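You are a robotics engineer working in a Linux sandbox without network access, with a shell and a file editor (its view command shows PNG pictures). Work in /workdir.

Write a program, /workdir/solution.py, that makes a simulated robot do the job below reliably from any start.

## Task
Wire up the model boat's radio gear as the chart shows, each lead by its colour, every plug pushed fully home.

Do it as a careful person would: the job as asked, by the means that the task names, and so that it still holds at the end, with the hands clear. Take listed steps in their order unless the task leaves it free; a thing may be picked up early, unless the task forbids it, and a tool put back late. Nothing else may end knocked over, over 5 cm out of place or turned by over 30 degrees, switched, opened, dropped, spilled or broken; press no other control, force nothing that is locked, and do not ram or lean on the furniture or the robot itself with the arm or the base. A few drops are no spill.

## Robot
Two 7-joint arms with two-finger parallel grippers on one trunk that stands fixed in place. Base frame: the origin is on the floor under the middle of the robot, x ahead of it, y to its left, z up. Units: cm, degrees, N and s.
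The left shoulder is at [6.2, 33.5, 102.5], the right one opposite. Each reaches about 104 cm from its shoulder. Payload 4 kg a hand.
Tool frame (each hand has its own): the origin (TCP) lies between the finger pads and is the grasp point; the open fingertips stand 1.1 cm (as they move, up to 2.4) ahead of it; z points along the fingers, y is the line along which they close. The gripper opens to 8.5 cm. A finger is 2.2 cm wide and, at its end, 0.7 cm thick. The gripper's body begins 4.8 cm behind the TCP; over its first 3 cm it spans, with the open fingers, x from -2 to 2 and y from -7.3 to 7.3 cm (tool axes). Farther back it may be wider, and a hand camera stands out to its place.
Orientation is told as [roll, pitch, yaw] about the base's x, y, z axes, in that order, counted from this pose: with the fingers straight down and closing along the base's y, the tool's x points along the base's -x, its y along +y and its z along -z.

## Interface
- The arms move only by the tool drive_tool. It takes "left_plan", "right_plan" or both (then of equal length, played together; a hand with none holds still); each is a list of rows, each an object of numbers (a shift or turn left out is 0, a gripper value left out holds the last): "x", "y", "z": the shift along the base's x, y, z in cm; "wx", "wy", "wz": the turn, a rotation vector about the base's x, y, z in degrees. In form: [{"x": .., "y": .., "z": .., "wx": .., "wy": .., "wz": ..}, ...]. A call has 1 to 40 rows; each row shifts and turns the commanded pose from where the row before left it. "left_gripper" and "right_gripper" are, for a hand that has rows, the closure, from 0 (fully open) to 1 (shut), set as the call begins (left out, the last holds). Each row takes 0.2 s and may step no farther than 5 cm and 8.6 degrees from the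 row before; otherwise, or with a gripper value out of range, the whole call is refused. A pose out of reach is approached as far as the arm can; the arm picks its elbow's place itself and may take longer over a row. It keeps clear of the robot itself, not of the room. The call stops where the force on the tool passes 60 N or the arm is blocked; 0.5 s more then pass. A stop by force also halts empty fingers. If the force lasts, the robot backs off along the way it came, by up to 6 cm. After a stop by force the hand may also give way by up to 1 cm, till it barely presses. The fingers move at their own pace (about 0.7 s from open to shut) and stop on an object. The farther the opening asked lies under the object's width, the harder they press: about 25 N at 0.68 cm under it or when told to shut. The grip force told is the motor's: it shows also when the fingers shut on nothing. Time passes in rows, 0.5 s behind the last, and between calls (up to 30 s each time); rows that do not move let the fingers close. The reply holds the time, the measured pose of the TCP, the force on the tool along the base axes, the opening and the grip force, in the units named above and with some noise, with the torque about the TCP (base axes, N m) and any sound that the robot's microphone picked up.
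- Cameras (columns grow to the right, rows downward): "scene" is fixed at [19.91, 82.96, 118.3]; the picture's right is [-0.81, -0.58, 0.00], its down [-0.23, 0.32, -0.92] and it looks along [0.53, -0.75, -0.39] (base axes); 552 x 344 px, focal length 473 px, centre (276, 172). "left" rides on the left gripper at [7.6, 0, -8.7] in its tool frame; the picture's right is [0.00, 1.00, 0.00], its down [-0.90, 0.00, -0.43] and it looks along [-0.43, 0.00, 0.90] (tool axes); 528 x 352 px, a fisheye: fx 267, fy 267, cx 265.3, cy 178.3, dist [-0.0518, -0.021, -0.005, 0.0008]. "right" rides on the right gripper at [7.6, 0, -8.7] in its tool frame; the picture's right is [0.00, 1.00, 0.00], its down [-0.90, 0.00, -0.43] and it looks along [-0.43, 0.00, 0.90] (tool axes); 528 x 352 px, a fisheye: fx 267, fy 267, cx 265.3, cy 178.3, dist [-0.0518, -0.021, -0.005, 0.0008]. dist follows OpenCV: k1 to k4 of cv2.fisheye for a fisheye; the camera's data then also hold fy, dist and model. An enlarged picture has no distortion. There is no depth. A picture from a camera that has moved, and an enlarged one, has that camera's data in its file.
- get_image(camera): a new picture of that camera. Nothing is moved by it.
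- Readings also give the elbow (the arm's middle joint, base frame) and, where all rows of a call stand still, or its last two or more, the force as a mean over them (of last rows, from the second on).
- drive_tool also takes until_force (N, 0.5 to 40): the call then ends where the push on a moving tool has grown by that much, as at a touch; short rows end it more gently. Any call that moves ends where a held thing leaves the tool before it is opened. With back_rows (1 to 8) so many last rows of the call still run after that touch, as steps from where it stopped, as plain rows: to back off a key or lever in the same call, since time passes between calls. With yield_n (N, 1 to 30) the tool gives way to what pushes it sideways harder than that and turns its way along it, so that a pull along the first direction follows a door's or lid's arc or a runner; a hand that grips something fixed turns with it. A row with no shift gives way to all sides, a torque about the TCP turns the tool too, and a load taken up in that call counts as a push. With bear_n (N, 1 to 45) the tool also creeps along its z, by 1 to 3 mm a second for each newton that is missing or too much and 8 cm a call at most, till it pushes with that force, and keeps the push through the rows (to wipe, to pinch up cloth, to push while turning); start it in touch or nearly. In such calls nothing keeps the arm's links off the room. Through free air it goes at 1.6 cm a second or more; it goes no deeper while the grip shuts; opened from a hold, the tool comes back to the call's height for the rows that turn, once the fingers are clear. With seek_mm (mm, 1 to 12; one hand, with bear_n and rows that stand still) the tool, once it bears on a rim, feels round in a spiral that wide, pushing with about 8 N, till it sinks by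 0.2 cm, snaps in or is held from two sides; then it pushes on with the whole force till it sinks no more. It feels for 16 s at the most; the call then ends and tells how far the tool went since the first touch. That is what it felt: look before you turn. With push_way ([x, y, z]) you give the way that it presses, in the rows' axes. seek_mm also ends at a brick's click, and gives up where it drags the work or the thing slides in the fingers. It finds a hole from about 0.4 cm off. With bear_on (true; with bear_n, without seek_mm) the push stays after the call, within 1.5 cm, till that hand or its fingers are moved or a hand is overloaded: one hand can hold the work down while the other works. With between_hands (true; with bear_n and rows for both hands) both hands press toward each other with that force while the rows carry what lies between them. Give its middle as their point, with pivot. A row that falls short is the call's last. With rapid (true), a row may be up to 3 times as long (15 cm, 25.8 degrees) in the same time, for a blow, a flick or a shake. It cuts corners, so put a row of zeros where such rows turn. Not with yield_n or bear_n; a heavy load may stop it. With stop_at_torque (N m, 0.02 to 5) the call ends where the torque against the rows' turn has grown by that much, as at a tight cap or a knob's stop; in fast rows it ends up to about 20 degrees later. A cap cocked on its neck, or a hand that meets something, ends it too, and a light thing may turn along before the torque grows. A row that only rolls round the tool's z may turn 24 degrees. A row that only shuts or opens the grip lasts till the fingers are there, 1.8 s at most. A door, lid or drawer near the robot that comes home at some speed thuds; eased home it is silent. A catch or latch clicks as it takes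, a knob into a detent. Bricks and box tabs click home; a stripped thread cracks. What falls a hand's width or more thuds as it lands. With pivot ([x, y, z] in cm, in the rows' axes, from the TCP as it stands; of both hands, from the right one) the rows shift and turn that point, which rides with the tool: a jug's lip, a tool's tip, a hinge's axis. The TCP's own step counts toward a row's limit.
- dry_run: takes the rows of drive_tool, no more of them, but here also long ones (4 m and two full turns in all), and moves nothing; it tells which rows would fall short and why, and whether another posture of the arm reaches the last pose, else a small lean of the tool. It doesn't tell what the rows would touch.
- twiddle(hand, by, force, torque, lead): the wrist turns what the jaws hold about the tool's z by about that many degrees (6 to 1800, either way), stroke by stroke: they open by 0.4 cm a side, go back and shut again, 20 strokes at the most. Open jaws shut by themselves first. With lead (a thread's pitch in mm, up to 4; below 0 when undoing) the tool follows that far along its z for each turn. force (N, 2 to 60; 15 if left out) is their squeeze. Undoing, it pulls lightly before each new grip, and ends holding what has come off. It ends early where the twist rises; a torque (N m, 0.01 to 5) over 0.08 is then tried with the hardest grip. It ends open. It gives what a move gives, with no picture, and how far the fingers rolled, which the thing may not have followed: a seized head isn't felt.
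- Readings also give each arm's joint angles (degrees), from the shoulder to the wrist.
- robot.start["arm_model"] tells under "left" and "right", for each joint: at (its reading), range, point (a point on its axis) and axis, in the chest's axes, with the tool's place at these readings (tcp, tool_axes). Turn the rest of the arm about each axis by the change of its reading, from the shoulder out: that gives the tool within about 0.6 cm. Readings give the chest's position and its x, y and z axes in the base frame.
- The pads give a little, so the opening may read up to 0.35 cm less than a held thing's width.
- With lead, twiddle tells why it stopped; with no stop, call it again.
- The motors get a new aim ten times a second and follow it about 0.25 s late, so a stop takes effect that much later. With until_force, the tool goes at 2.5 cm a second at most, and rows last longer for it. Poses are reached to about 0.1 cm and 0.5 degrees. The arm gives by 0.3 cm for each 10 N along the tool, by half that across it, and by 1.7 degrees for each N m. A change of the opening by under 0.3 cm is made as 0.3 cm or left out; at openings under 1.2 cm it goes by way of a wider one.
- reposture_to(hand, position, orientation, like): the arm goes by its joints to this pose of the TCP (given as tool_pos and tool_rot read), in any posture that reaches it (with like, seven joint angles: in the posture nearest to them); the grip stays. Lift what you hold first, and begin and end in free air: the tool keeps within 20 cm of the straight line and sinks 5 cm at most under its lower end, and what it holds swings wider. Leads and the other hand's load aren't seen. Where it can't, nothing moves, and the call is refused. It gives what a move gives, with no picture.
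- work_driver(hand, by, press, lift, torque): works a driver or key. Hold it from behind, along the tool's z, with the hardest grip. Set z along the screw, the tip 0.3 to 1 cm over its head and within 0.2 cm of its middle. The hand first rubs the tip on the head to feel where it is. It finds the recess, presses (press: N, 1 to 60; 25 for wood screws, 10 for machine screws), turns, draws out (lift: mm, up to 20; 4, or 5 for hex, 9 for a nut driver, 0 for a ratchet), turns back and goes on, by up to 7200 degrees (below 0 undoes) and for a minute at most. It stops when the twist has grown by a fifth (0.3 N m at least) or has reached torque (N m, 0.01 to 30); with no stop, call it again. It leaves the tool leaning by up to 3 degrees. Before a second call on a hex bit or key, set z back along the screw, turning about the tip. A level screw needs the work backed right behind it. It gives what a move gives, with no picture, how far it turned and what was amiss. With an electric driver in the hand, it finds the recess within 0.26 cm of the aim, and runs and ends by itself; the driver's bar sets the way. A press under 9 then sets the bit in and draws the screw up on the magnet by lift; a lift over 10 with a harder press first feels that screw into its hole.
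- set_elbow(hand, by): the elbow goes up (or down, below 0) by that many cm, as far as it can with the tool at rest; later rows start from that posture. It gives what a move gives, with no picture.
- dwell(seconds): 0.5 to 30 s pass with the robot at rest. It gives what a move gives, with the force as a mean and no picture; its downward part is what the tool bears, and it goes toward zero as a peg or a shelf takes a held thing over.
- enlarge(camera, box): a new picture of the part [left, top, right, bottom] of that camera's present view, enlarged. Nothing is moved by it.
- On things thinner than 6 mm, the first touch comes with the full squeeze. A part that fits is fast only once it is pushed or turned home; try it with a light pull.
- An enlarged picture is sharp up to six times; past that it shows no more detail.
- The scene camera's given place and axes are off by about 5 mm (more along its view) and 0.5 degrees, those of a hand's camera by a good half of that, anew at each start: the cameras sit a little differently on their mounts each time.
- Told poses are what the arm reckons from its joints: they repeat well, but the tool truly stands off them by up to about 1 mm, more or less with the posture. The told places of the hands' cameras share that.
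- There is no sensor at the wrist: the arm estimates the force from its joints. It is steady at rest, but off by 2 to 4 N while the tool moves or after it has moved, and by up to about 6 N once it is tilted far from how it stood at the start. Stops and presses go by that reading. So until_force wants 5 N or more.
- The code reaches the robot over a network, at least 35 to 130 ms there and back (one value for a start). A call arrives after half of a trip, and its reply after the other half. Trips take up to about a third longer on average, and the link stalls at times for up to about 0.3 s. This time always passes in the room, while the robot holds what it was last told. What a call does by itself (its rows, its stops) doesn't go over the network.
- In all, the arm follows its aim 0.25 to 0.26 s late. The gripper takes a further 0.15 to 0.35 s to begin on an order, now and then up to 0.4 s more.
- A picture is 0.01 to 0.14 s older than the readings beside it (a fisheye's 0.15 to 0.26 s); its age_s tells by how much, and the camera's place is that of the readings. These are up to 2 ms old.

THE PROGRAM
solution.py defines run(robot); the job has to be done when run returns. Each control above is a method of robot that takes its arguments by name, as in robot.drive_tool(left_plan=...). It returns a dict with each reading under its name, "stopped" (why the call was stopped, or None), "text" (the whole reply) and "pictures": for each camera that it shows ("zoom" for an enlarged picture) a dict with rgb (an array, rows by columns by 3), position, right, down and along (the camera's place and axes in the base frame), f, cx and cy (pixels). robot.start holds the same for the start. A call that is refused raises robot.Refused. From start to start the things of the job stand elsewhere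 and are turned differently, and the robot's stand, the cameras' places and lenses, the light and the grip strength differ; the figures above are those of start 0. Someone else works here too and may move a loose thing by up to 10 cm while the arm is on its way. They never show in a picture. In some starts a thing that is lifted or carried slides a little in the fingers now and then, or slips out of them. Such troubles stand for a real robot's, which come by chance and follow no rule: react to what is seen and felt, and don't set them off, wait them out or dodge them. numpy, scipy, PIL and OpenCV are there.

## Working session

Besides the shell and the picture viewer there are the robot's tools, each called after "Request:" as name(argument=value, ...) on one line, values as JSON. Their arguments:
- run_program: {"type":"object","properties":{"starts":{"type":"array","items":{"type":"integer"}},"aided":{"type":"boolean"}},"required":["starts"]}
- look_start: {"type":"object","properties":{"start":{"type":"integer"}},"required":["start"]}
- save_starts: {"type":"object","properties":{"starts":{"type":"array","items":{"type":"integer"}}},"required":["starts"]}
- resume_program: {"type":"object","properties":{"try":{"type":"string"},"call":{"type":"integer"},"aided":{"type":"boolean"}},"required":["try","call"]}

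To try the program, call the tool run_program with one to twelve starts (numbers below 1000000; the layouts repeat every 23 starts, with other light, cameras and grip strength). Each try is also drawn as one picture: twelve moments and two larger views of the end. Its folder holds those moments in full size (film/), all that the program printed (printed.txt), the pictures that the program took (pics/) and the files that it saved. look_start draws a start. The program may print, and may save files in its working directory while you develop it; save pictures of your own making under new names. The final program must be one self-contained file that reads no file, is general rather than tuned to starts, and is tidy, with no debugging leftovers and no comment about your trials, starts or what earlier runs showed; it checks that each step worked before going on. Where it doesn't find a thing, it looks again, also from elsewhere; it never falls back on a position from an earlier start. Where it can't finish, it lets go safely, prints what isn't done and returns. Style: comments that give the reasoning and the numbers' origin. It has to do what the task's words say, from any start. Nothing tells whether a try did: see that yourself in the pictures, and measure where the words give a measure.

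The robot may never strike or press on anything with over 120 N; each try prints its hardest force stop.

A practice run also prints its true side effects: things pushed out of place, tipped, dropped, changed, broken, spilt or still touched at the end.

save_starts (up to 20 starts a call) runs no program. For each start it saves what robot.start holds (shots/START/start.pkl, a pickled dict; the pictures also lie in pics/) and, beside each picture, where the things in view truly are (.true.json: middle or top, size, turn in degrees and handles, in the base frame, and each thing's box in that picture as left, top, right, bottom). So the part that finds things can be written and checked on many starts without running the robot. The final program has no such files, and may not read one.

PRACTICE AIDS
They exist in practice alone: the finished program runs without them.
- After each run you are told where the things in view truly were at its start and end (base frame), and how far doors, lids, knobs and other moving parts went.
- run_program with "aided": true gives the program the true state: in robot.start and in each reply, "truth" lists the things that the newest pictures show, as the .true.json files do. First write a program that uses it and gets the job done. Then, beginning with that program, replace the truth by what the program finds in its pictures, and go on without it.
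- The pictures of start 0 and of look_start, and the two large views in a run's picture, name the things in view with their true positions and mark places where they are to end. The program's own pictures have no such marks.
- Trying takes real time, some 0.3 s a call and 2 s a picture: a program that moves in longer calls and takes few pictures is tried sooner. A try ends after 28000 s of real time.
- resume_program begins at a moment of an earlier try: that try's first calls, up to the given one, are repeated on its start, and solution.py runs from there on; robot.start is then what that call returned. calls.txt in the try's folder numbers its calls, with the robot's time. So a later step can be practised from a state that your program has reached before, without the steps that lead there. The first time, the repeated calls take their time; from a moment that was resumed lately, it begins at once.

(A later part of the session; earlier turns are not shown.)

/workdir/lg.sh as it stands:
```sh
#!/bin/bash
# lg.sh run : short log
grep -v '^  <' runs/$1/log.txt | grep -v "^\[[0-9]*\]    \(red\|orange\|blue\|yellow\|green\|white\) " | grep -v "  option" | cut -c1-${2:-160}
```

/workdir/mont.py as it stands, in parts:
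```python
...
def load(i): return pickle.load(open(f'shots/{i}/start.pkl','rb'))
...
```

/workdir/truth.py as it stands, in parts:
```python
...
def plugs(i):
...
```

```bash
cd /workdir; ./lg.sh 012_start3 130 | grep -v "hole\|close \|first\|touch"
```

```text
[25] calib [60.7   1.03 74.08  0.08  0.38 -0.34 -0.16 -0.09 -0.29 -0.49 -0.08 -0.32 -0.23  0.19  0.27 -0.22] 62 61 0.061
[25] views {'left': 7, 'right': 7}
[50] CONNECT orange FUSE OUT left
[57]   hold 0.85 [-0.43 -0.    1.81] -0.1 seen [-0.02  0.07 -0.05] -2.9 free 0.68
[57]   bench [ 0.4  13.    4.45] 10
[60]   laid 0.01
[65]   hold 0.88 [-0.41 -0.    2.1 ] 11.5 seen [ 0.1   0.02 -0.09] -4.3 free 0.47
[67]   hold 0.88 [-0.41 -0.    2.1 ] 11.5 seen [ 0.18 -0.04 -0.07] -4.3 free 0.39
[73]   seek 0.22 [-0.05 -0.11 -0.5 ] 90.7 []
[77]   hold 0.9 [-0.23 -0.04  2.03] 7.2 seen [ 0.03  0.06 -0.02] 0.1 free 0.36
[83]   seek 0.31 [-0.06 -0.21 -0.48] 91.8 []
[85]   pushed ['snap'] [ 0.08 -0.19 -0.03] 93.7
[88]   seat orange [ 0.04 -0.15 -0.  ] [0.83] [0.78]
[99] CONNECT orange CONTROLLER POWER left
[106]   hold 0.77 [-0.26  0.    2.13] 11.9 seen [-0.11  0.15 -0.02] -3.5 free 0.54
[108]   hold 0.86 [-0.37  0.15  2.1 ] 8.4 seen [ 0.02 -0.16 -0.03] -0.8 free 0.51
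[114]   seek 0.27 [ 0.03 -0.08 -0.54] 92.0 []
[118]   hold 0.86 [-0.35 -0.01  2.08] 7.6 seen [ 0.04  0.04 -0.05] -1.9 free 0.47
[119]   bench [-0.4  12.    4.45] 10
[122]   laid 0.05
[127]   hold 0.88 [-0.43  0.    2.11] 12.0 seen [-0.09  0.   -0.04] -4.1 free 0.68
[129]   hold 0.89 [-0.43  0.    2.11] 12.0 seen [ 0.05  0.04 -0.04] -4.2 free 0.55
[135]   seek 0.49 [-0.05 -0.16 -0.48] 93.2 []
[137]   pushed [] [-0.1  -0.14  0.5 ] 95.1
[140]   seat orange [ 0.51 -0.06 -0.01] [0.99] [1.]
[146]   seat orange [ 0.04 -0.03 -0.03] [0.88] [0.92]
[157] CONNECT red FUSE IN left
[164]   hold 0.82 [-0.39  0.    1.66] -4.0 seen [ 0.01 -0.   -0.02] -3.2 free 0.69
[164]   bench [-0.4  33.85  4.95] -10
[167]   laid 0.07
[172]   hold 0.86 [-0.4  -0.    2.07] 11.9 seen [-0.08  0.01  0.02] -2.6 free 0.64
[174]   hold 0.87 [-0.4  -0.    2.07] 11.9 seen [ 0.08 -0.03 -0.04] -3.8 free 0.48
[180]   seek 0.2 [-0.05 -0.16 -0.46] 90.4 []
[184]   hold 0.88 [-0.32 -0.03  2.03] 8.1 seen [ 0.02 -0.   -0.  ] -0.3 free 0.46
[190]   seek 0.5 [ 0.02 -0.19 -0.48] 94.7 []
[192]   pushed [] [-0.09 -0.22  0.51] 96.7
[195]   seat red [ 0.67  0.02 -0.02] [0.64] [0.47]
[202]   seat red [ 0.65 -0.15 -0.02] [0.59] [0.26]
[209]   seat red [ 0.96 -0.12 -0.03] [0.64] [0.42]
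[211] SETBACK the plug in FUSE IN is not home
[219] CONNECT red FUSE IN left
[226]   hold 0.8 [-0.26 -0.    2.14] 12.4 seen [-0.2   0.01  0.  ] -3.7 free 0.62
[228]   hold 0.85 [-0.46  0.01  2.14] 8.7 seen [-0.06  0.02 -0.  ] -0.5 free 0.68
[229] SETBACK the left hand did not get there (out of reach)
[269] FETCH red [ 64.23  28.93  79.28 346.68 -30.34]
[275]   pinch left [ 72.27  32.54  75.07 131.09   0.  ] 0 [-0.35  0.    1.5 ] to [ 77.57  34.09  74.73 200.     0.  ]
[339] SETBACK no loose red plug is to be seen
[397] SETBACK no loose red plug is to be seen
[405] CONNECT green SERVO IN right
[412]   hold 0.86 [-0.3  -0.    1.93] -0.1 seen [-0.1  -0.09  0.06] -1.4 free 0.61
[412]   bench [  0.4  -24.1    4.75] -1
[414]   laid -0.19
[420]   hold 0.81 [-0.3  -0.    2.08] 11.9 seen [-0.23 -0.07  0.13] 6.4 free 0.7
[422]   hold 0.68 [-0.3  -0.    2.08] 11.9 seen [-0.2  -0.03  0.08] 5.8 free 0.66
[429]   pushed [] [ 0.2  -0.02  0.26] 90.3
[432]   seat green [0.58 0.04 0.01] [0.8] [0.72]
[438]   seat green [0.24 0.04 0.01] [0.77] [0.69]
[447] FETCH green [ 71.48 -29.82  74.67 100.26   1.59]
[453] SETBACK the green plug cannot be reached
[461] CONNECT green RECEIVER RUDDER right
[468]   hold 0.64 [-0.28 -0.    2.6 ] 29.7 seen [ 0.41  0.04 -0.27] 17.7 free 0.42
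[468]   bench [ 0.4  -8.7   4.15] -60
[471]   laid 0.16
[476]   hold 0.79 [-0.4 -0.   2.1] 11.8 seen [-0.14  0.02  0.06] 1.4 free 0.71
[478]   hold 0.74 [-0.4 -0.   2.1] 11.8 seen [-0.12 -0.07  0.03] 0.9 free 0.68
[484]   seek 0.77 [ 0.12  0.11 -0.84] 91.4 []
[485]   pushed ['snap'] [0.17 0.13 0.06] 92.2
[488]   seat green [ 0.16  0.07 -0.01] [0.91] [0.97]
[497] CONNECT yellow RECEIVER SPEED right
[504]   hold 0.88 [-0.37  0.    1.92] -0.5 seen [-0.06 -0.1  -0.01] -2.0 free 0.65
[504]   bench [-0.4  -0.5   4.95] -60
[506]   laid -0.28
[511]   hold 0.79 [-0.35  0.    2.04] 11.8 seen [-0.23  0.05  0.07] -0.6 free 0.73
[513]   hold 0.84 [-0.35  0.    2.04] 11.8 seen [-0.19 -0.08  0.06] -1.4 free 0.69
[519]   seek 0.84 [ 0.07  0.12 -0.69] 91.3 []
[520]   pushed ['snap'] [0.14 0.14 0.19] 92.4
[523]   seat yellow [0.16 0.11 0.  ] [0.8] [0.66]
[534] CONNECT yellow CONTROLLER SIGNAL right
[541]   hold 0.74 [-0.33 -0.    2.21] 12.1 seen [-0.09  0.02  0.03] -1.9 free 0.61
[543]   hold 0.83 [-0.42  0.02  2.23] 10.1 seen [-0.11 -0.1   0.04] -0.6 free 0.72
[549]   pushed ['snap'] [ 0.28  0.14 -0.06] 90.9
[552]   seat yellow [ 0.13 -0.02 -0.01] [0.96] [0.98]
[562] CONNECT blue CONTROLLER MOTOR left
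[569]   hold 0.9 [-0.31  0.    1.89] -4.2 seen [-0.03  0.05 -0.07] -5.2 free 0.65
[569]   bench [ 0.4  16.    4.45] -24
[570] SETBACK the left hand did not get there (out of reach)
[580] FETCH blue [70.69  5.03 74.73 78.62  0.  ]
[586]   pinch left [  71.83   10.76   74.46 -111.96    0.  ] 0 [-0.35  0.    2.06] to [ 77.61   7.19  74.73 200.     0.  ]
[602] CONNECT blue CONTROLLER MOTOR left
[609]   hold 0.81 [-0.27 -0.    1.85] 15.1 seen [-0.11  0.1  -0.02] -6.6 free 0.51
[612]   hold 0.76 [-0.39  0.1   1.83] 8.5 seen [-0.11 -0.09  0.  ] -0.4 free 0.62
[618]   seek 0.38 [-0.11 -0.02 -0.39] 92.0 []
[620]   pushed ['snap'] [ 0.08 -0.08  0.02] 94.1
[623]   seat blue [ 0.02 -0.05 -0.02] [0.87] [0.85]
[644] FETCH blue [ 55.69  12.66  75.91 314.95  43.81]
[650]   pinch left [ 60.48   9.23  80.87 145.46   0.  ] 0 [-0.35  0.35  1.5 ] to [ 74.47  24.4   74.73 220.     0.  ]
[665] FETCH blue [ 55.65  12.6   75.93 317.8   44.21]
[671]   pinch left [ 59.97   9.58  80.7  143.94   0.  ] -8 [-0.35  0.35  1.45] to [ 74.47  24.4   74.73 220.     0.  ]
[677] SETBACK the left hand did not get there (stopped in row 37 (left hand): the arm was blocked; the commanded pose is now the m
[688] CONNECT white RECEIVER LIGHT right
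[695]   hold 0.87 [-0.43 -0.    1.91] -8.1 seen [ 0.07 -0.07  0.02] 0.4 free 0.63
[695]   bench [ -0.4  -15.7    4.15] 10
[698]   laid -0.04
[703]   hold 0.75 [-0.4  -0.    2.11] 12.1 seen [-0.77 -0.07  0.37] 11.2 free 1.4
[709]   hold 0.75 [-0.17  0.    2.06] 12.3 seen [ 0.2  -0.05  0.07] 25.4 free 0.24
[711]   hold 0.82 [-0.17  0.    2.06] 12.3 seen [ 0.33 -0.08 -0.04] 28.3 free 0.1
[712]   bench [ -0.4  -24.1    4.75] 60
[715]   laid 1.1
[721]   hold 0.65 [-0.31 -0.    2.11] 12.2 seen [-0.49  0.21  0.01] -5.7 free 0.98
[726]   hold 0.62 [-0.39 -0.    2.08] 11.9 seen [ 0.39  0.18 -0.06] 5.1 free 0.14
[732]   hold 0.63 [-0.41 -0.    2.1 ] 11.7 seen [ 0.6   0.13 -0.18] 16.6 free -0.06
[734]   hold 0.66 [0.19 0.13 1.92] 28.3 seen [-0.67 -0.27  0.41] 3.6 free 0.74
[735] SETBACK the right hand did not get there (out of reach)
[745] FETCH white [ 69.79  -5.88  74.67 268.04   1.45]
[751]   pinch right [ 70.75 -15.81  74.23 105.89   0.  ] -24 [-0.32 -0.35  2.26] to [ 74.51  -3.7   74.73 220.     0.  ]
[767] FETCH white [ 71.23  -0.87  74.64 241.85  -0.03]
[773]   pinch right [68.23 -8.17 76.12 80.3   0.  ] 0 [-0.35  0.    1.5 ] to [ 74.51  -3.7   74.73 220.     0.  ]
[789] CONNECT white RECEIVER LIGHT right
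[796]   hold 0.65 [-0.26 -0.    2.12] 12.1 seen [-0.13  0.14  0.05] 0.2 free 0.55
[798]   hold 0.61 [-0.38  0.14  2.17] 12.3 seen [-0.07 -0.26  0.04] -0.4 free 0.63
[804]   pushed ['snap'] [ 0.18  0.2  -0.02] 90.4
[807]   seat white [0.2  0.13 0.  ] [0.97] [0.99]
[834] FETCH white [ 59.56 -23.36  78.83 449.01   0.  ]
[840]   pinch right [  60.32  -18.75   80.86 -172.68    0.  ] 0 [-0.35  0.    1.5 ] to [ 74.51 -26.84  74.73 140.     0.  ]
```

```bash
cd /workdir; cat pv.py off.py; python3 pv.py 4 300 012_start0 493 502 507 512 338 345 350 356 800 808 813 818
```

```text
import sys,re,glob,cv2,numpy as np,json
def files(run):
    moves={int(m) for m in re.findall(r'^  <(\d+)>',open(f'runs/{run}/log.txt').read(),re.M)}
    fs=[f for f in sorted(glob.glob(f'runs/{run}/pics/*.png'),key=lambda f:int(f.split('/')[-1].split('_')[0])) if '/000_' not in f]
    ns=[n for n in range(1,3000) if n not in moves][:len(fs)]
    return dict(zip(ns,fs))
def pic(run,n):
    f=files(run)[n]; d=json.load(open(f[:-4]+'.json')); d['rgb']=cv2.imread(f)[:,:,::-1].copy(); return d
def montage(ims,cols,out='v/a.png'):
    rows=[np.hstack(ims[i:i+cols]) for i in range(0,len(ims),cols)]
    W=max(r.shape[1] for r in rows)
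    cv2.imwrite(out,np.vstack([np.pad(r,((0,0),(0,W-r.shape[1]),(0,0))) for r in rows]))
def tile(im,H,label):
    s=H/im.shape[0]; im=cv2.resize(im,None,fx=s,fy=s,interpolation=cv2.INTER_CUBIC if s>1 else cv2.INTER_AREA)
    cv2.putText(im,label,(3,14),0,0.5,(0,255,255),1); return im
if __name__=='__main__':
    cols,H=int(sys.argv[1]),int(sys.argv[2]); ims=[]
    for a in sys.argv[3:]:
        if '_' in a: run=a; F=files(run); continue
        n=max(k for k in F if k<=int(a))
        ims.append(tile(cv2.imread(F[n]),H,f'{run[4:]}:{n}'))
    montage(ims,cols)
import sys,glob,pickle,time,json,numpy as np,pv
exec(''.join(open(f).read() for f in sorted(glob.glob('src/[a-e]_*.py'))))
np.set_printoptions(precision=2,suppress=True,linewidth=200)
def note(*a): print(*a)
def keep(*a): pass
def cal(run): return pickle.load(open(glob.glob(f'runs/{run}/k*_cal.pkl')[0],'rb'))
def view(run,n,hand):
    c=cal(run); v=View(pv.pic(run,n),c['mounts'][hand]); v.gain=c['gains'][hand]; return v
def kept(run,name): return [(int(f.split('/')[-1][1:].split('_')[0]),pickle.load(open(f,'rb'))) for f in sorted(glob.glob(f'runs/{run}/k*_{name}.pkl'))]
def draw(v,plug,im=None,col=(0,255,0)):
    im=v.rgb[:,:,::-1].copy() if im is None else im
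    u=plug.pin; s=unit(np.cross(u,plug.at-v.at)); m=np.cross(u,s); L=PIN_LENGTH[plug.colour in POWER_LEADS]
    a=np.linspace(0,2*np.pi,24)[:,None]
    for t,r in ((1.3,.63),(-1.3,.6),(-2.3,.25),(1.3+L-.03,0.1)):
        for p in v.project(plug.at+t*u+r*(np.cos(a)*s+np.sin(a)*m)): cv2.circle(im,(int(p[0]),int(p[1])),1,col,-1)
    return im
```

View /workdir/v/a.png

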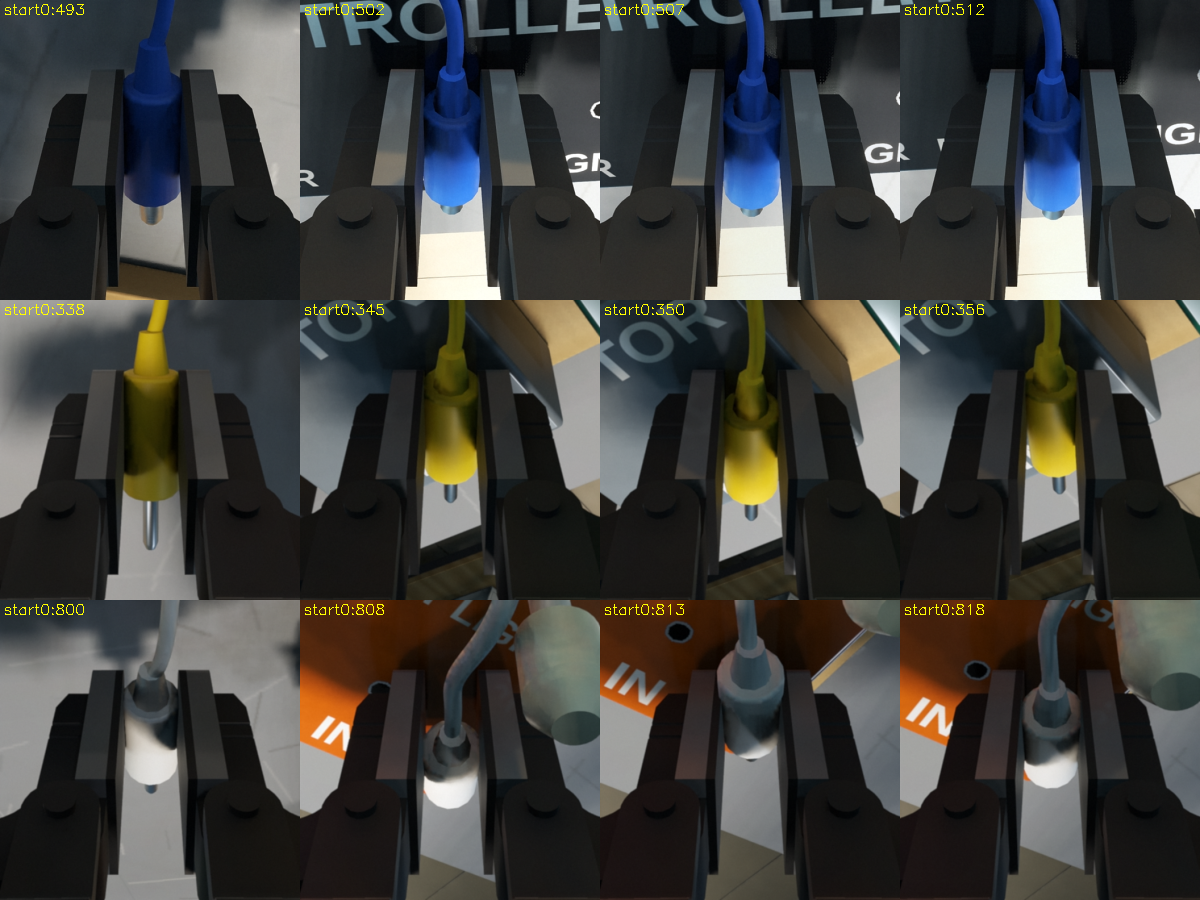

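```bash
cd /workdir; cat truth.py | head -30; python3 - <<'E'
import json,glob
f=sorted(glob.glob('shots/0/pics/*true.json'))
print(f)
d=json.load(open(f[-1]))
print(str(d)[:1500])
E
```

```text
import json,numpy as np
def plugs(i):
    seen={}
    for c in ['scene','left','right']:
        for t in json.load(open(f'shots/{i%23}/pics/000_{c}.true.json'))['things']:
            if 'plug' in t['name']: seen[(t['name'],tuple(t['centre']))]=t
    out=[]
    for (n,c),t in seen.items():
        p=np.radians(t['yaw']-90); u=np.array([np.cos(p),np.sin(p),0])
        out.append((n.split()[0],np.array([c[0],c[1],74.65])-u*(0.1 if t['size'][2]<4.8 else 0.3),u))
    return out
['shots/0/pics/000_left.true.json', 'shots/0/pics/000_right.true.json', 'shots/0/pics/000_scene.true.json']
{'time_s': 0.0, 'things': [{'name': 'red lead', 'centre': [84.5, 35.9, 74.2], 'corners': [[78.2, 32.1, 74.6], [89.3, 34.2, 74.2], [88.4, 39.5, 74.2], [77.3, 37.5, 74.6]], 'top_z': 74.6, 'box': [107, 221, 175, 247]}, {'name': 'red plug', 'centre': [75.3, 37.2, 74.6], 'size': [1.3, 1.3, 4.6], 'yaw': -81.0, 'tilt': 90, 'foot_top_z': [74.0, 75.3], 'box': [155, 244, 177, 255]}, {'name': 'red plug', 'centre': [76.2, 31.7, 74.6], 'size': [1.3, 1.3, 4.6], 'yaw': -81.0, 'tilt': 90, 'foot_top_z': [74.0, 75.3], 'box': [175, 229, 197, 239]}, {'name': 'orange lead', 'centre': [81.6, 45.1, 74.2], 'corners': [[74.9, 42.0, 74.6], [86.0, 42.7, 74.2], [85.4, 48.3, 74.2], [74.6, 47.5, 74.6]], 'top_z': 74.6, 'box': [72, 245, 144, 280]}, {'name': 'orange plug', 'centre': [72.5, 47.4, 74.6], 'size': [1.3, 1.3, 4.6], 'yaw': -87.0, 'tilt': 90, 'foot_top_z': [74.0, 75.3], 'box': [117, 278, 140, 292]}, {'name': 'orange plug', 'centre': [72.8, 41.8, 74.6], 'size': [1.3, 1.3, 4.6], 'yaw': -87.0, 'tilt': 90, 'foot_top_z': [74.0, 75.3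], 'box': [144, 261, 166, 273]}, {'name': 'blue lead', 'centre': [85.1, 23.4, 74.2], 'corners': [[88.4, 18.6, 74.2], [89.6, 23.5, 74.2], [78.0, 27.4, 74.6], [79.4, 22.1, 74.6]], 'top_z': 74.6, 'box': [164, 193, 208, 222]}, {'name': 'blue plug', 'centre': [76.0, 26.9, 74.6], 'size': [1.3, 1.3, 4.6], 'yaw': -75.0, 'tilt': 90, 'foot_top_z': [73.9, 75.3], 'box': [194, 219, 216, 228]}, {'name': 'blue plug', 'centre': [77.4, 21.6, 74.6], 'size': [1.3, 1.3, 4.6], 'yaw': -75.0, 'tilt
```

```bash
cd /workdir; cat > v/lay.py <<'E'
import sys; sys.path.insert(0,'.')
import truth,numpy as np,json,cv2
im=np.full((6*200,4*320,3),255,np.uint8)
col={'red':(0,0,220),'orange':(0,140,255),'blue':(220,60,0),'yellow':(0,200,200),'green':(0,160,0)}
for i in range(23):
    ox,oy=(i%4)*320+160,(i//4)*200+190
    P=lambda x,y:(int(ox-y*2.4),int(oy-(x-45)*3.2))
    cv2.putText(im,str(i),(ox-155,oy-170),0,0.5,(0,0,0),1)
    cv2.line(im,P(68.6,60),P(68.6,-60),(180,180,180),1); cv2.line(im,P(60.8,60),P(60.8,-60),(180,180,180),1); cv2.line(im,P(50,0),P(95,0),(220,220,220),1)
    for c,p,u in truth.plugs(i):
        cv2.line(im,P(*(p+2.5*u)[:2]),P(*(p-2.3*u)[:2]),col[c],3)
    for cam in ['scene','left','right']:
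        for t in json.load(open(f'shots/{i}/pics/000_{cam}.true.json'))['things']:
            if 'lead' in t['name'] and 'corners' in t:
                cv2.polylines(im,[np.array([P(*q[:2]) for q in t['corners']])],False,col.get(t['name'].split()[0],(90,90,90)),1)
    if i==0: print({t['name'] for cam in ['scene','left','right'] for t in json.load(open(f'shots/{i}/pics/000_{cam}.true.json'))['things']})
cv2.imwrite('v/a.png',im)
E
python3 v/lay.py
```

```text
{'orange plug', 'white lead', 'yellow lead', 'red plug', 'blue lead', 'green lead', 'yellow plug', 'orange lead', 'blue plug', 'green plug', 'red lead'}
```

View /workdir/v/a.png

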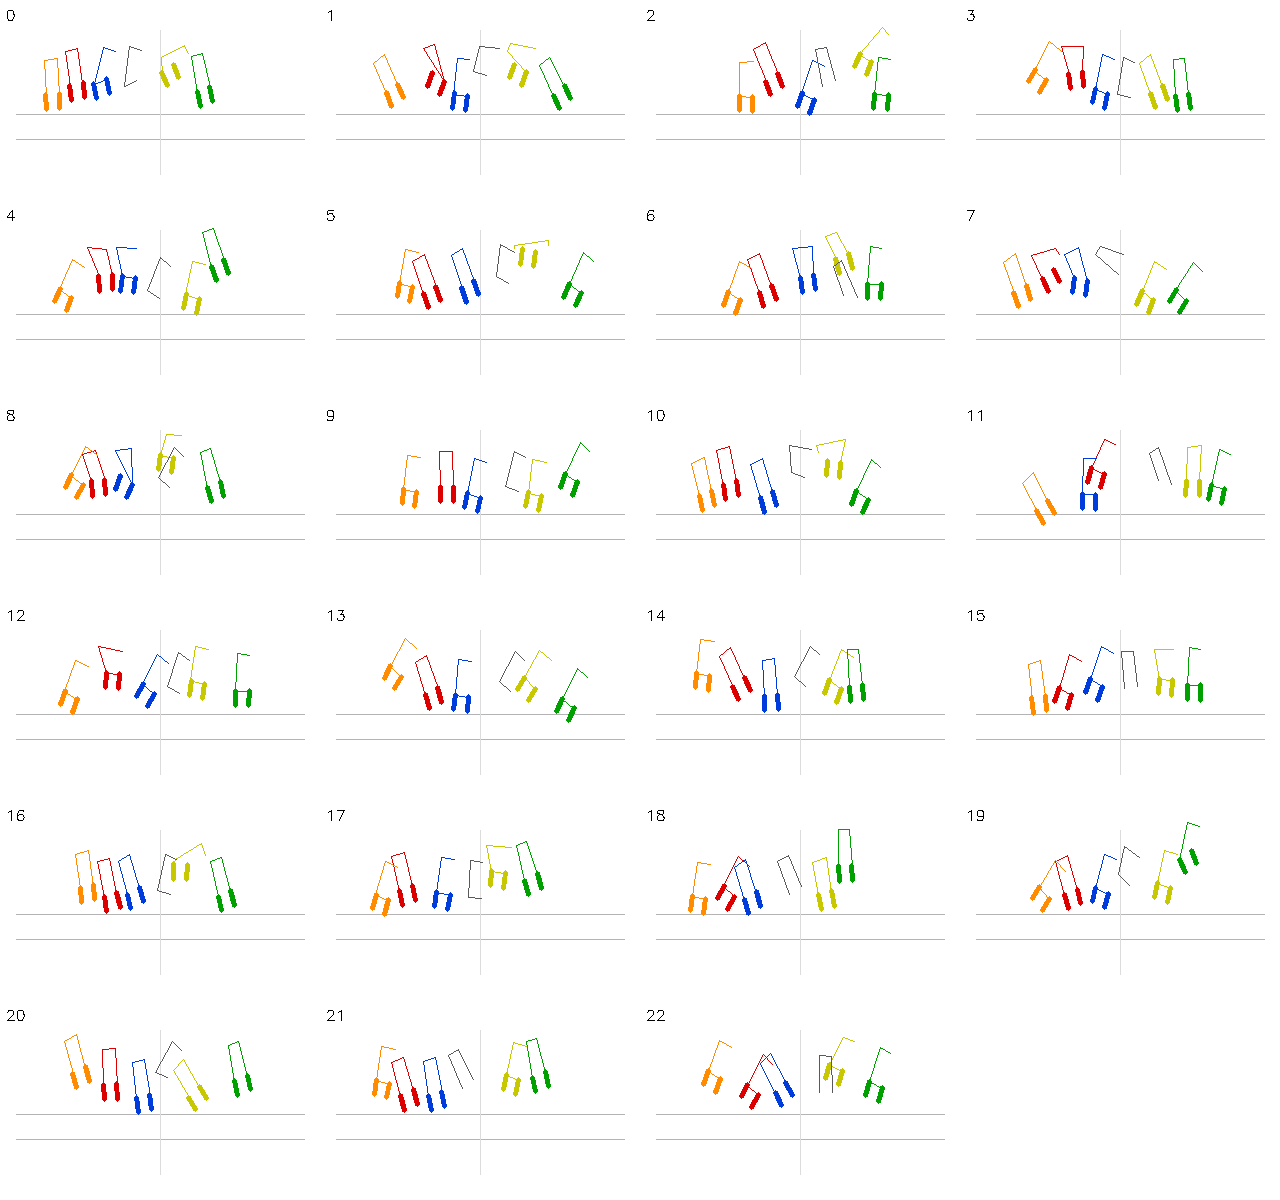

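```bash
cd /workdir; f(){ echo "== $1 $2"; grep -E "^  <($2)>" runs/$1/log.txt | cut -c1-260; }; f 012_start0 '9[4-7]|149|15[01]'; f 012_start2 '18[5-8]|36[6-8]|43[2-9]'; f 012_start3 '229|570|73[3-5]|67[5-7]'; grep "seat" runs/012_start2/log.txt
```

```text
== 012_start0 9[4-7]|149|15[01]
  <94> 167.3 drive l n=4 [71.76, 33.89, 78.6] [0.1, -0.1, -91.9] F [-0.1, 1.7, 0.9] g 2.52 0.0 J [13, 65, 39, 53, -37, 71, -68] el 119  
  <95> 170.3 drive l n=12 [71.81, 33.8, 76.42] [-0.2, 0.3, -92.4] F [0.6, -4.0, 1.9] g 2.52 0.0 J [13, 67, 39, 53, -37, 69, -68] el 118  
  <96> 171.7 drive l n=1 [71.81, 33.79, 76.44] [-0.2, 0.3, -92.4] F [0.4, -3.7, 2.0] g 0.24 25.0 J [13, 67, 39, 53, -37, 69, -68] el 118  
  <97> 176.3 drive l n=20 [65.94, 37.61, 80.18] [0.0, -0.4, -139.8] F [-15.0, 0.3, 43.2] g 0.24 25.2 J [10, 55, 30, 69, -28, 62, -17] el 125  
  <149> 282.9 drive l n=15 [54.5, 26.19, 82.97] [-0.1, 73.4, -172.5] F [-1.7, -0.4, 0.6] g 2.48 0.0 J [22, 68, -8, 144, -35, -105, -12] el 117  
  <150> 295.1 repos l n=0 [54.47, 26.22, 82.92] [0.8, 73.3, -171.5] F [-0.8, -1.9, 1.6] g 2.48 0.1 J [-100, -109, -102, 143, 2, -61, -110] el 87  
  <151> 296.8 drive l n=10 [54.66, 26.95, 83.73] [-0.1, 69.9, -172.8] F [-0.2, -1.2, 0.0] g 8.5 0.0 J [-103, -117, -88, 144, 17, -71, -124] el 82  
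== 012_start2 18[5-8]|36[6-8]|43[2-9]
  <186> 330.0 drive l n=15 [54.58, 18.66, 83.73] [-1.2, 74.6, 170.6] F [-0.1, -0.5, -0.4] g 2.48 0.0 J [5, 74, -26, 144, -12, -115, 18] el 114  
  <187> 342.4 repos l n=0 [54.6, 18.67, 83.68] [-0.7, 74.6, 171.2] F [-0.6, 0.3, 0.4] g 2.48 0.1 J [-102, -109, -103, 144, -4, -78, -101] el 88  
  <188> 343.8 drive l n=10 [54.66, 18.96, 84.27] [-0.4, 72.2, 171.5] F [-0.2, 0.6, 0.1] g 8.52 0.1 J [-103, -109, -97, 145, 3, -80, -105] el 88  
  <366> 680.4 drive r n=6 [58.07, -17.02, 78.98] [0.7, 82.9, -167.7] F [7.1, 1.3, 12.4] g 2.52 0.0 J [15, 82, -8, 132, 173, 118, -175] el 108  
  <368> 683.1 drive r n=10 [58.73, -16.78, 81.56] [-0.1, 76.2, -168.2] F [-0.5, -0.5, 0.5] g 2.56 0.1 J [8, 72, -17, 136, 174, 105, -166] el 115  
  <433> 795.8 drive l n=22 [60.27, 2.19, 82.15] [-0.2, -11.9, 171.4] F [1.2, 0.0, 1.5] g 1.28 29.0 J [-136, -80, -89, 38, 96, -109, -175] el 108  
  <434> 797.1 drive l n=1 [60.25, 2.19, 82.2] [-0.2, -11.9, 170.9] F [1.2, 0.6, 1.4] g 2.48 0.0 J [-136, -80, -89, 38, 96, -109, -175] el 108  
  <435> 797.9 drive l n=7 [60.28, 2.15, 82.87] [-0.2, -11.9, 170.9] F [0.2, -0.4, 1.5] g 2.48 0.0 J [-136, -80, -89, 37, 96, -110, -175] el 109  
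== 012_start3 229|570|73[3-5]|67[5-7]
  <229> 478.9 drive l n=8 [58.92, 27.8, 83.78] [-0.7, 84.9, -172.8] F [-0.8, 2.4, 30.1] g 1.29 31.5 J [32, 75, 10, 136, -36, -104, -27] el 112  
  <570> 1119.2 drive l n=19 [61.52, 16.76, 83.55] [-0.1, 10.8, 156.0] F [-4.3, -0.2, 26.7] g 1.29 31.9 J [27, 42, 19, 88, -22, 42, 26] el 133  
  <675> 1320.8 drive l n=12 [59.68, 9.33, 81.95] [0.0, 8.1, -35.7] F [2.9, 0.1, 0.0] g 2.52 0.0 J [42, 60, 44, 61, -35, 78, -147] el 122  
  <676> 1322.2 drive l n=1 [59.67, 9.35, 81.95] [0.0, 8.1, -35.7] F [1.6, 1.1, -0.2] g 0.24 31.7 J [42, 60, 44, 61, -35, 78, -147] el 122  
  <677> 1330.6 drive l n=37 [68.36, 15.4, 78.17] [3.9, -4.0, -142.2] F [-1.4, -8.7, 2.4] g 0.24 31.8 J [20, 60, 17, 57, -22, 64, -39] el 123 stopped in row 37 (left hand): the arm was blocked; the commanded pose is now the measured ['heard: pop']
  <733> 1424.6 drive r n=22 [63.75, -15.39, 87.87] [0.4, 61.7, -166.9] F [1.2, 2.6, 1.8] g 1.29 31.6 J [16, 42, -5, 128, -10, -53, 5] el 133  ['heard: pop']
  <735> 1429.9 drive r n=21 [60.77, -22.05, 83.96] [0.0, -11.7, -120.1] F [-3.8, 4.7, 21.0] g 1.29 31.9 J [15, 50, 0, 67, 8, 70, 40] el 129  
[77]   seat orange [ 0.51 -0.14 -0.01] [0.86] [0.78]
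[84]   seat orange [ 0.52 -0.11 -0.02] [0.8] [0.71]
[90]   seat orange [ 0.13 -0.   -0.02] [0.73] [0.67]
[140]   seat orange [ 0.05 -0.05 -0.02] [0.94] [0.98]
[185]   seat red [ 0.02 -0.13 -0.  ] [0.67] [0.35]
[218]   seat red [-0.08 -0.19 -0.01] [0.78] [0.6]
[268]   seat green [ 0.57 -0.11  0.02] [0.82] [0.67]
[275]   seat green [ 0.16 -0.06  0.  ] [0.78] [0.66]
[367]   seat yellow [ 0.62 -0.    0.01] [0.82] [0.69]
[397]   seat yellow [ 0.1  -0.12  0.  ] [0.99] [1.]
```

```bash
cd /workdir; for r in 012_start0 012_start2 012_start3; do echo $r; grep -B4 "  hole" runs/$r/log.txt | grep -E "^  <" | awk 'NR%1==0' | grep -E "n=(1[4-9]|[2-4][0-9]) " | sed -E 's/ F \[.*J/ J/' | cut -c1-140; done; grep -c repos runs/012_start*/log.txt
```

```text
012_start0
  <65> 101.1 drive l n=23 [64.04, 33.97, 87.88] [0.2, 78.2, 160.1] J [-55, 72, -47, 128, 32, -54, 44] el 115  
  <137> 257.2 drive l n=35 [63.9, 26.75, 88.11] [2.0, 81.1, -170.3] J [7, 61, -15, 132, -24, -99, 6] el 122  
  <178> 356.5 drive l n=22 [64.1, 38.11, 87.87] [-0.6, 78.1, 167.3] J [-38, 60, -21, 130, 33, -75, 20] el 123  
  <214> 441.4 drive l n=24 [63.98, 45.39, 87.86] [-0.3, 78.0, 175.5] J [-39, 58, -15, 129, 31, -77, 15] el 124  
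  <263> 550.9 drive r n=23 [63.77, -13.43, 87.6] [-0.4, 77.9, -168.8] J [31, 57, 8, 130, -13, -83, -8] el 125  
  <311> 629.5 drive r n=23 [63.9, -1.79, 87.91] [0.6, 78.2, -159.2] J [34, 56, 0, 121, -14, -76, 0] el 125  
  <390> 785.7 drive r n=39 [63.84, 2.68, 87.99] [-2.2, 81.1, -166.3] J [39, 59, -6, 114, -27, -78, 7] el 123  
  <513> 1021.2 drive l n=22 [63.97, 22.73, 88.26] [2.5, 83.1, -173.6] J [22, 61, -2, 131, -27, -95, -4] el 122  
  <553> 1133.6 drive l n=37 [63.88, 22.63, 87.96] [0.5, 81.5, -175.6] J [28, 60, 5, 131, -28, -89, -10] el 123  
  <770> 1561.1 drive l n=25 [63.83, -4.75, 87.71] [1.4, 78.0, 165.6] J [39, 58, -9, 111, -30, -73, 11] el 124  
012_start2
  <65> 95.1 drive l n=22 [63.81, 14.01, 87.74] [-0.5, 77.9, 167.4] J [51, 64, 37, 131, -10, -78, -35] el 120  
  <129> 234.6 drive l n=32 [64.22, 7.8, 87.9] [-0.6, 80.6, 163.2] J [43, 60, 18, 126, -14, -81, -16] el 123  
  <175> 312.8 drive l n=22 [63.78, 18.34, 88.24] [2.7, 82.4, 174.8] J [25, 61, 6, 133, -13, -94, -9] el 122  
  <208> 389.8 drive l n=38 [63.73, 25.14, 87.82] [-1.1, 81.4, -172.9] J [59, 74, 48, 132, -27, -65, -49] el 113  
  <256> 480.8 drive r n=22 [63.9, -32.01, 87.76] [-2.6, 77.6, 161.6] J [-13, 69, -41, 131, 155, 105, -150] el 118  
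  <355> 659.8 drive r n=25 [63.96, -16.7, 87.95] [-0.2, 78.1, -168.2] J [0, 62, -26, 131, 175, 90, -157] el 122  
  <386> 720.8 drive r n=34 [63.82, -2.05, 87.91] [1.5, 80.5, -158.7] J [66, 69, 44, 123, -14, -69, -40] el 117  
012_start3
  <66> 97.3 drive l n=23 [63.62, 23.4, 87.72] [0.1, 78.3, -176.1] J [29, 57, 8, 133, -26, -84, -11] el 124  
  <107> 190.1 drive l n=34 [63.7, 17.66, 87.77] [-0.9, 81.2, 171.0] J [29, 60, 10, 132, -14, -91, -11] el 122  
  <128> 245.4 drive l n=22 [63.66, 17.49, 87.67] [-0.4, 77.9, 171.5] J [29, 57, 9, 133, -13, -85, -10] el 124  
  <173> 355.5 drive l n=22 [63.75, 27.48, 87.75] [0.2, 78.1, -167.7] J [33, 58, 13, 132, -33, -78, -15] el 124  
  <421> 841.0 drive r n=22 [63.78, -22.33, 87.84] [0.6, 78.1, 176.9] J [52, 64, 36, 133, -24, -70, -35] el 120  
  <477> 945.5 drive r n=28 [63.78, -11.16, 87.54] [-0.5, 78.1, -168.6] J [26, 57, -3, 128, -16, -84, 0] el 125  
  <512> 1006.6 drive r n=29 [63.86, -6.97, 87.71] [0.3, 77.9, -163.5] J [28, 56, -3, 125, -14, -81, 2] el 125  
  <542> 1068.6 drive r n=29 [63.75, 7.49, 87.9] [0.4, 80.2, -155.8] J [40, 59, -4, 111, -19, -72, 6] el 124  
  <610> 1198.8 drive l n=40 [63.9, 13.34, 87.77] [-0.7, 81.3, 167.2] J [16, 61, -10, 129, -11, -93, 7] el 122  
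  <797> 1548.3 drive r n=39 [63.66, -15.57, 87.96] [-1.2, 77.5, -169.1] J [26, 56, 7, 132, -9, -85, -7] el 125  
runs/012_start0/log.txt:9
runs/012_start2/log.txt:4
runs/012_start3/log.txt:6
```

```bash
cd /workdir; python3 - <<'E'
import pickle
s=pickle.load(open('shots/0/start.pkl','rb'))
for h in ('left','right'):
    m=s['arm_model'][h]
    print(h,{k:m[k] for k in m})
E
grep -E "^  <" runs/012_start2/log.txt | sed -n '/<34[0-9]>/,/<368>/p' | sed -E 's/ F \[.*J/ J/' | cut -c1-150
```

```text
left {'at': [19.14, 21.42, 42.32, 81.77, -14.42, 82.32, -156.89], 'range': [[-175.0, 175.0], [-126.0, 126.0], [-175.0, 175.0], [2.0, 145.0], [-175.0, 175.0], [-117.0, 117.0], [-175.0, 175.0]], 'point': [[6.0, 33.0, -12.84], [6.18, 33.51, 0.0], [13.64, 31.59, 19.58], [21.13, 28.49, 39.01], [40.35, 36.02, 36.06], [50.01, 40.13, 34.64], [50.02, 40.1, 17.9]], 'axis': [[0.0, 0.0, -1.0], [0.3279, 0.9447, 0.0], [0.3451, -0.1198, 0.9309], [-0.3496, 0.9041, 0.2459], [0.9115, 0.3889, -0.134], [-0.3926, 0.9197, -0.0009], [0.0, -0.001, -1.0]], 'slides': [False, False, False, False, False, False, False], 'tcp': [50.02, 40.08, 3.69], 'tool_axes': [[-1.0, 0.0, 0.0], [0.0, 1.0, -0.001], [0.0, -0.001, -1.0]]}
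right {'at': [34.77, 15.42, -9.71, 80.63, 2.59, 84.16, 135.6], 'range': [[-175.0, 175.0], [-126.0, 126.0], [-175.0, 175.0], [2.0, 145.0], [-175.0, 175.0], [-117.0, 117.0], [-175.0, 175.0]], 'point': [[6.0, -33.0, -12.84], [6.31, -33.44, 0.0], [11.26, -30.78, 20.28], [15.42, -27.13, 40.59], [29.79, -12.17, 38.5], [37.31, -4.78, 37.43], [37.3, -4.77, 20.68]], 'axis': [[0.0, 0.0, 1.0], [-0.5702, 0.8215, 0.0], [-0.2184, -0.1516, -0.964], [-0.6956, 0.717, 0.0448], [-0.7109, -0.696, 0.1015], [-0.6996, 0.7145, -0.0002], [-0.0002, 0.0, 1.0]], 'slides': [False, False, False, False, False, False, False], 'tcp': [37.3, -4.77, 6.48], 'tool_axes': [[-1.0, 0.0001, -0.0002], [0.0001, 1.0, 0.0], [0.0002, 0.0, -1.0]]}
  <341> 630.3 drive r n=11 [84.46, -23.3, 80.16] [0.2, 18.1, 152.7] J [6, 75, -29, 24, 42, 70, -48] el 113  
  <343> 631.8 drive r n=4 [84.87, -23.49, 78.63] [0.1, 18.2, 152.2] J [6, 77, -28, 22, 42, 70, -48] el 111  
  <344> 634.8 drive r n=12 [85.43, -23.8, 76.6] [0.1, 18.2, 152.2] J [6, 80, -28, 19, 41, 69, -47] el 109  
  <345> 636.4 drive r n=1 [85.44, -23.77, 76.64] [0.0, 18.2, 152.5] J [6, 80, -28, 20, 41, 69, -47] el 110  
  <346> 637.7 drive r n=4 [85.4, -23.74, 79.42] [0.1, 18.1, 152.6] J [7, 78, -28, 18, 41, 72, -46] el 111  
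  <348> 643.7 drive r n=26 [60.25, -9.26, 82.38] [-0.1, 16.4, 145.0] J [17, 49, -25, 81, 43, 54, -95] el 130  
  <349> 646.3 drive r n=10 [60.22, -9.32, 80.87] [-0.1, 16.6, 145.0] J [18, 50, -24, 82, 44, 52, -96] el 129  
  <350> 647.4 drive r n=1 [60.18, -9.36, 80.82] [0.0, 16.6, 145.0] J [18, 50, -24, 82, 44, 52, -96] el 129  
  <351> 649.4 drive r n=7 [61.01, -9.73, 80.96] [-0.2, -12.2, 144.9] J [2, 63, -39, 58, 25, 73, -69] el 121  
  <352> 651.4 drive r n=7 [61.11, -9.86, 80.76] [0.1, -11.7, 144.9] J [2, 63, -39, 58, 25, 73, -69] el 121  
  <353> 652.7 drive r n=1 [61.11, -9.86, 80.76] [0.1, -11.7, 144.9] J [2, 63, -39, 58, 25, 73, -69] el 121  
  <355> 659.8 drive r n=25 [63.96, -16.7, 87.95] [-0.2, 78.1, -168.2] J [0, 62, -26, 131, 175, 90, -157] el 122  
  <357> 662.2 drive r n=8 [58.99, -16.84, 82.1] [0.0, 78.1, -167.9] J [8, 73, -16, 136, 175, 107, -165] el 114  
  <359> 663.6 drive r n=4 [59.12, -16.76, 81.6] [0.0, 78.0, -167.9] J [8, 73, -16, 135, 175, 107, -165] el 114  
  <360> 665.1 drive r n=11 [59.09, -16.74, 81.43] [0.1, 78.5, -167.8] J [9, 74, -15, 135, 175, 108, -166] el 114 stopped in row 4 (right hand): the fo
  <361> 665.8 drive r n=1 [59.08, -16.75, 81.43] [0.1, 78.5, -167.9] J [9, 74, -15, 135, 175, 108, -166] el 114  
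  <362> 669.5 drive r n=3 [58.92, -16.79, 80.5] [0.5, 79.8, -167.7] J [9, 77, -15, 134, 176, 111, -166] el 111 stopped in row 3 (right hand): it sank 
  <363> 672.7 drive r n=22 [59.03, -16.79, 80.31] [0.7, 81.7, -167.4] J [11, 78, -12, 133, 175, 113, -169] el 110 stopped in row 13 (right hand): the 
  <364> 677.7 drive r n=22 [59.3, -16.71, 79.17] [0.6, 83.4, -167.7] J [13, 81, -10, 130, 175, 115, -171] el 108  
  <365> 679.3 drive r n=1 [59.36, -16.69, 79.12] [0.8, 83.2, -167.4] J [13, 81, -10, 130, 175, 115, -171] el 109  
  <366> 680.4 drive r n=6 [58.07, -17.02, 78.98] [0.7, 82.9, -167.7] J [15, 82, -8, 132, 173, 118, -175] el 108  
  <368> 683.1 drive r n=10 [58.73, -16.78, 81.56] [-0.1, 76.2, -168.2] J [8, 72, -17, 136, 174, 105, -166] el 115  
```

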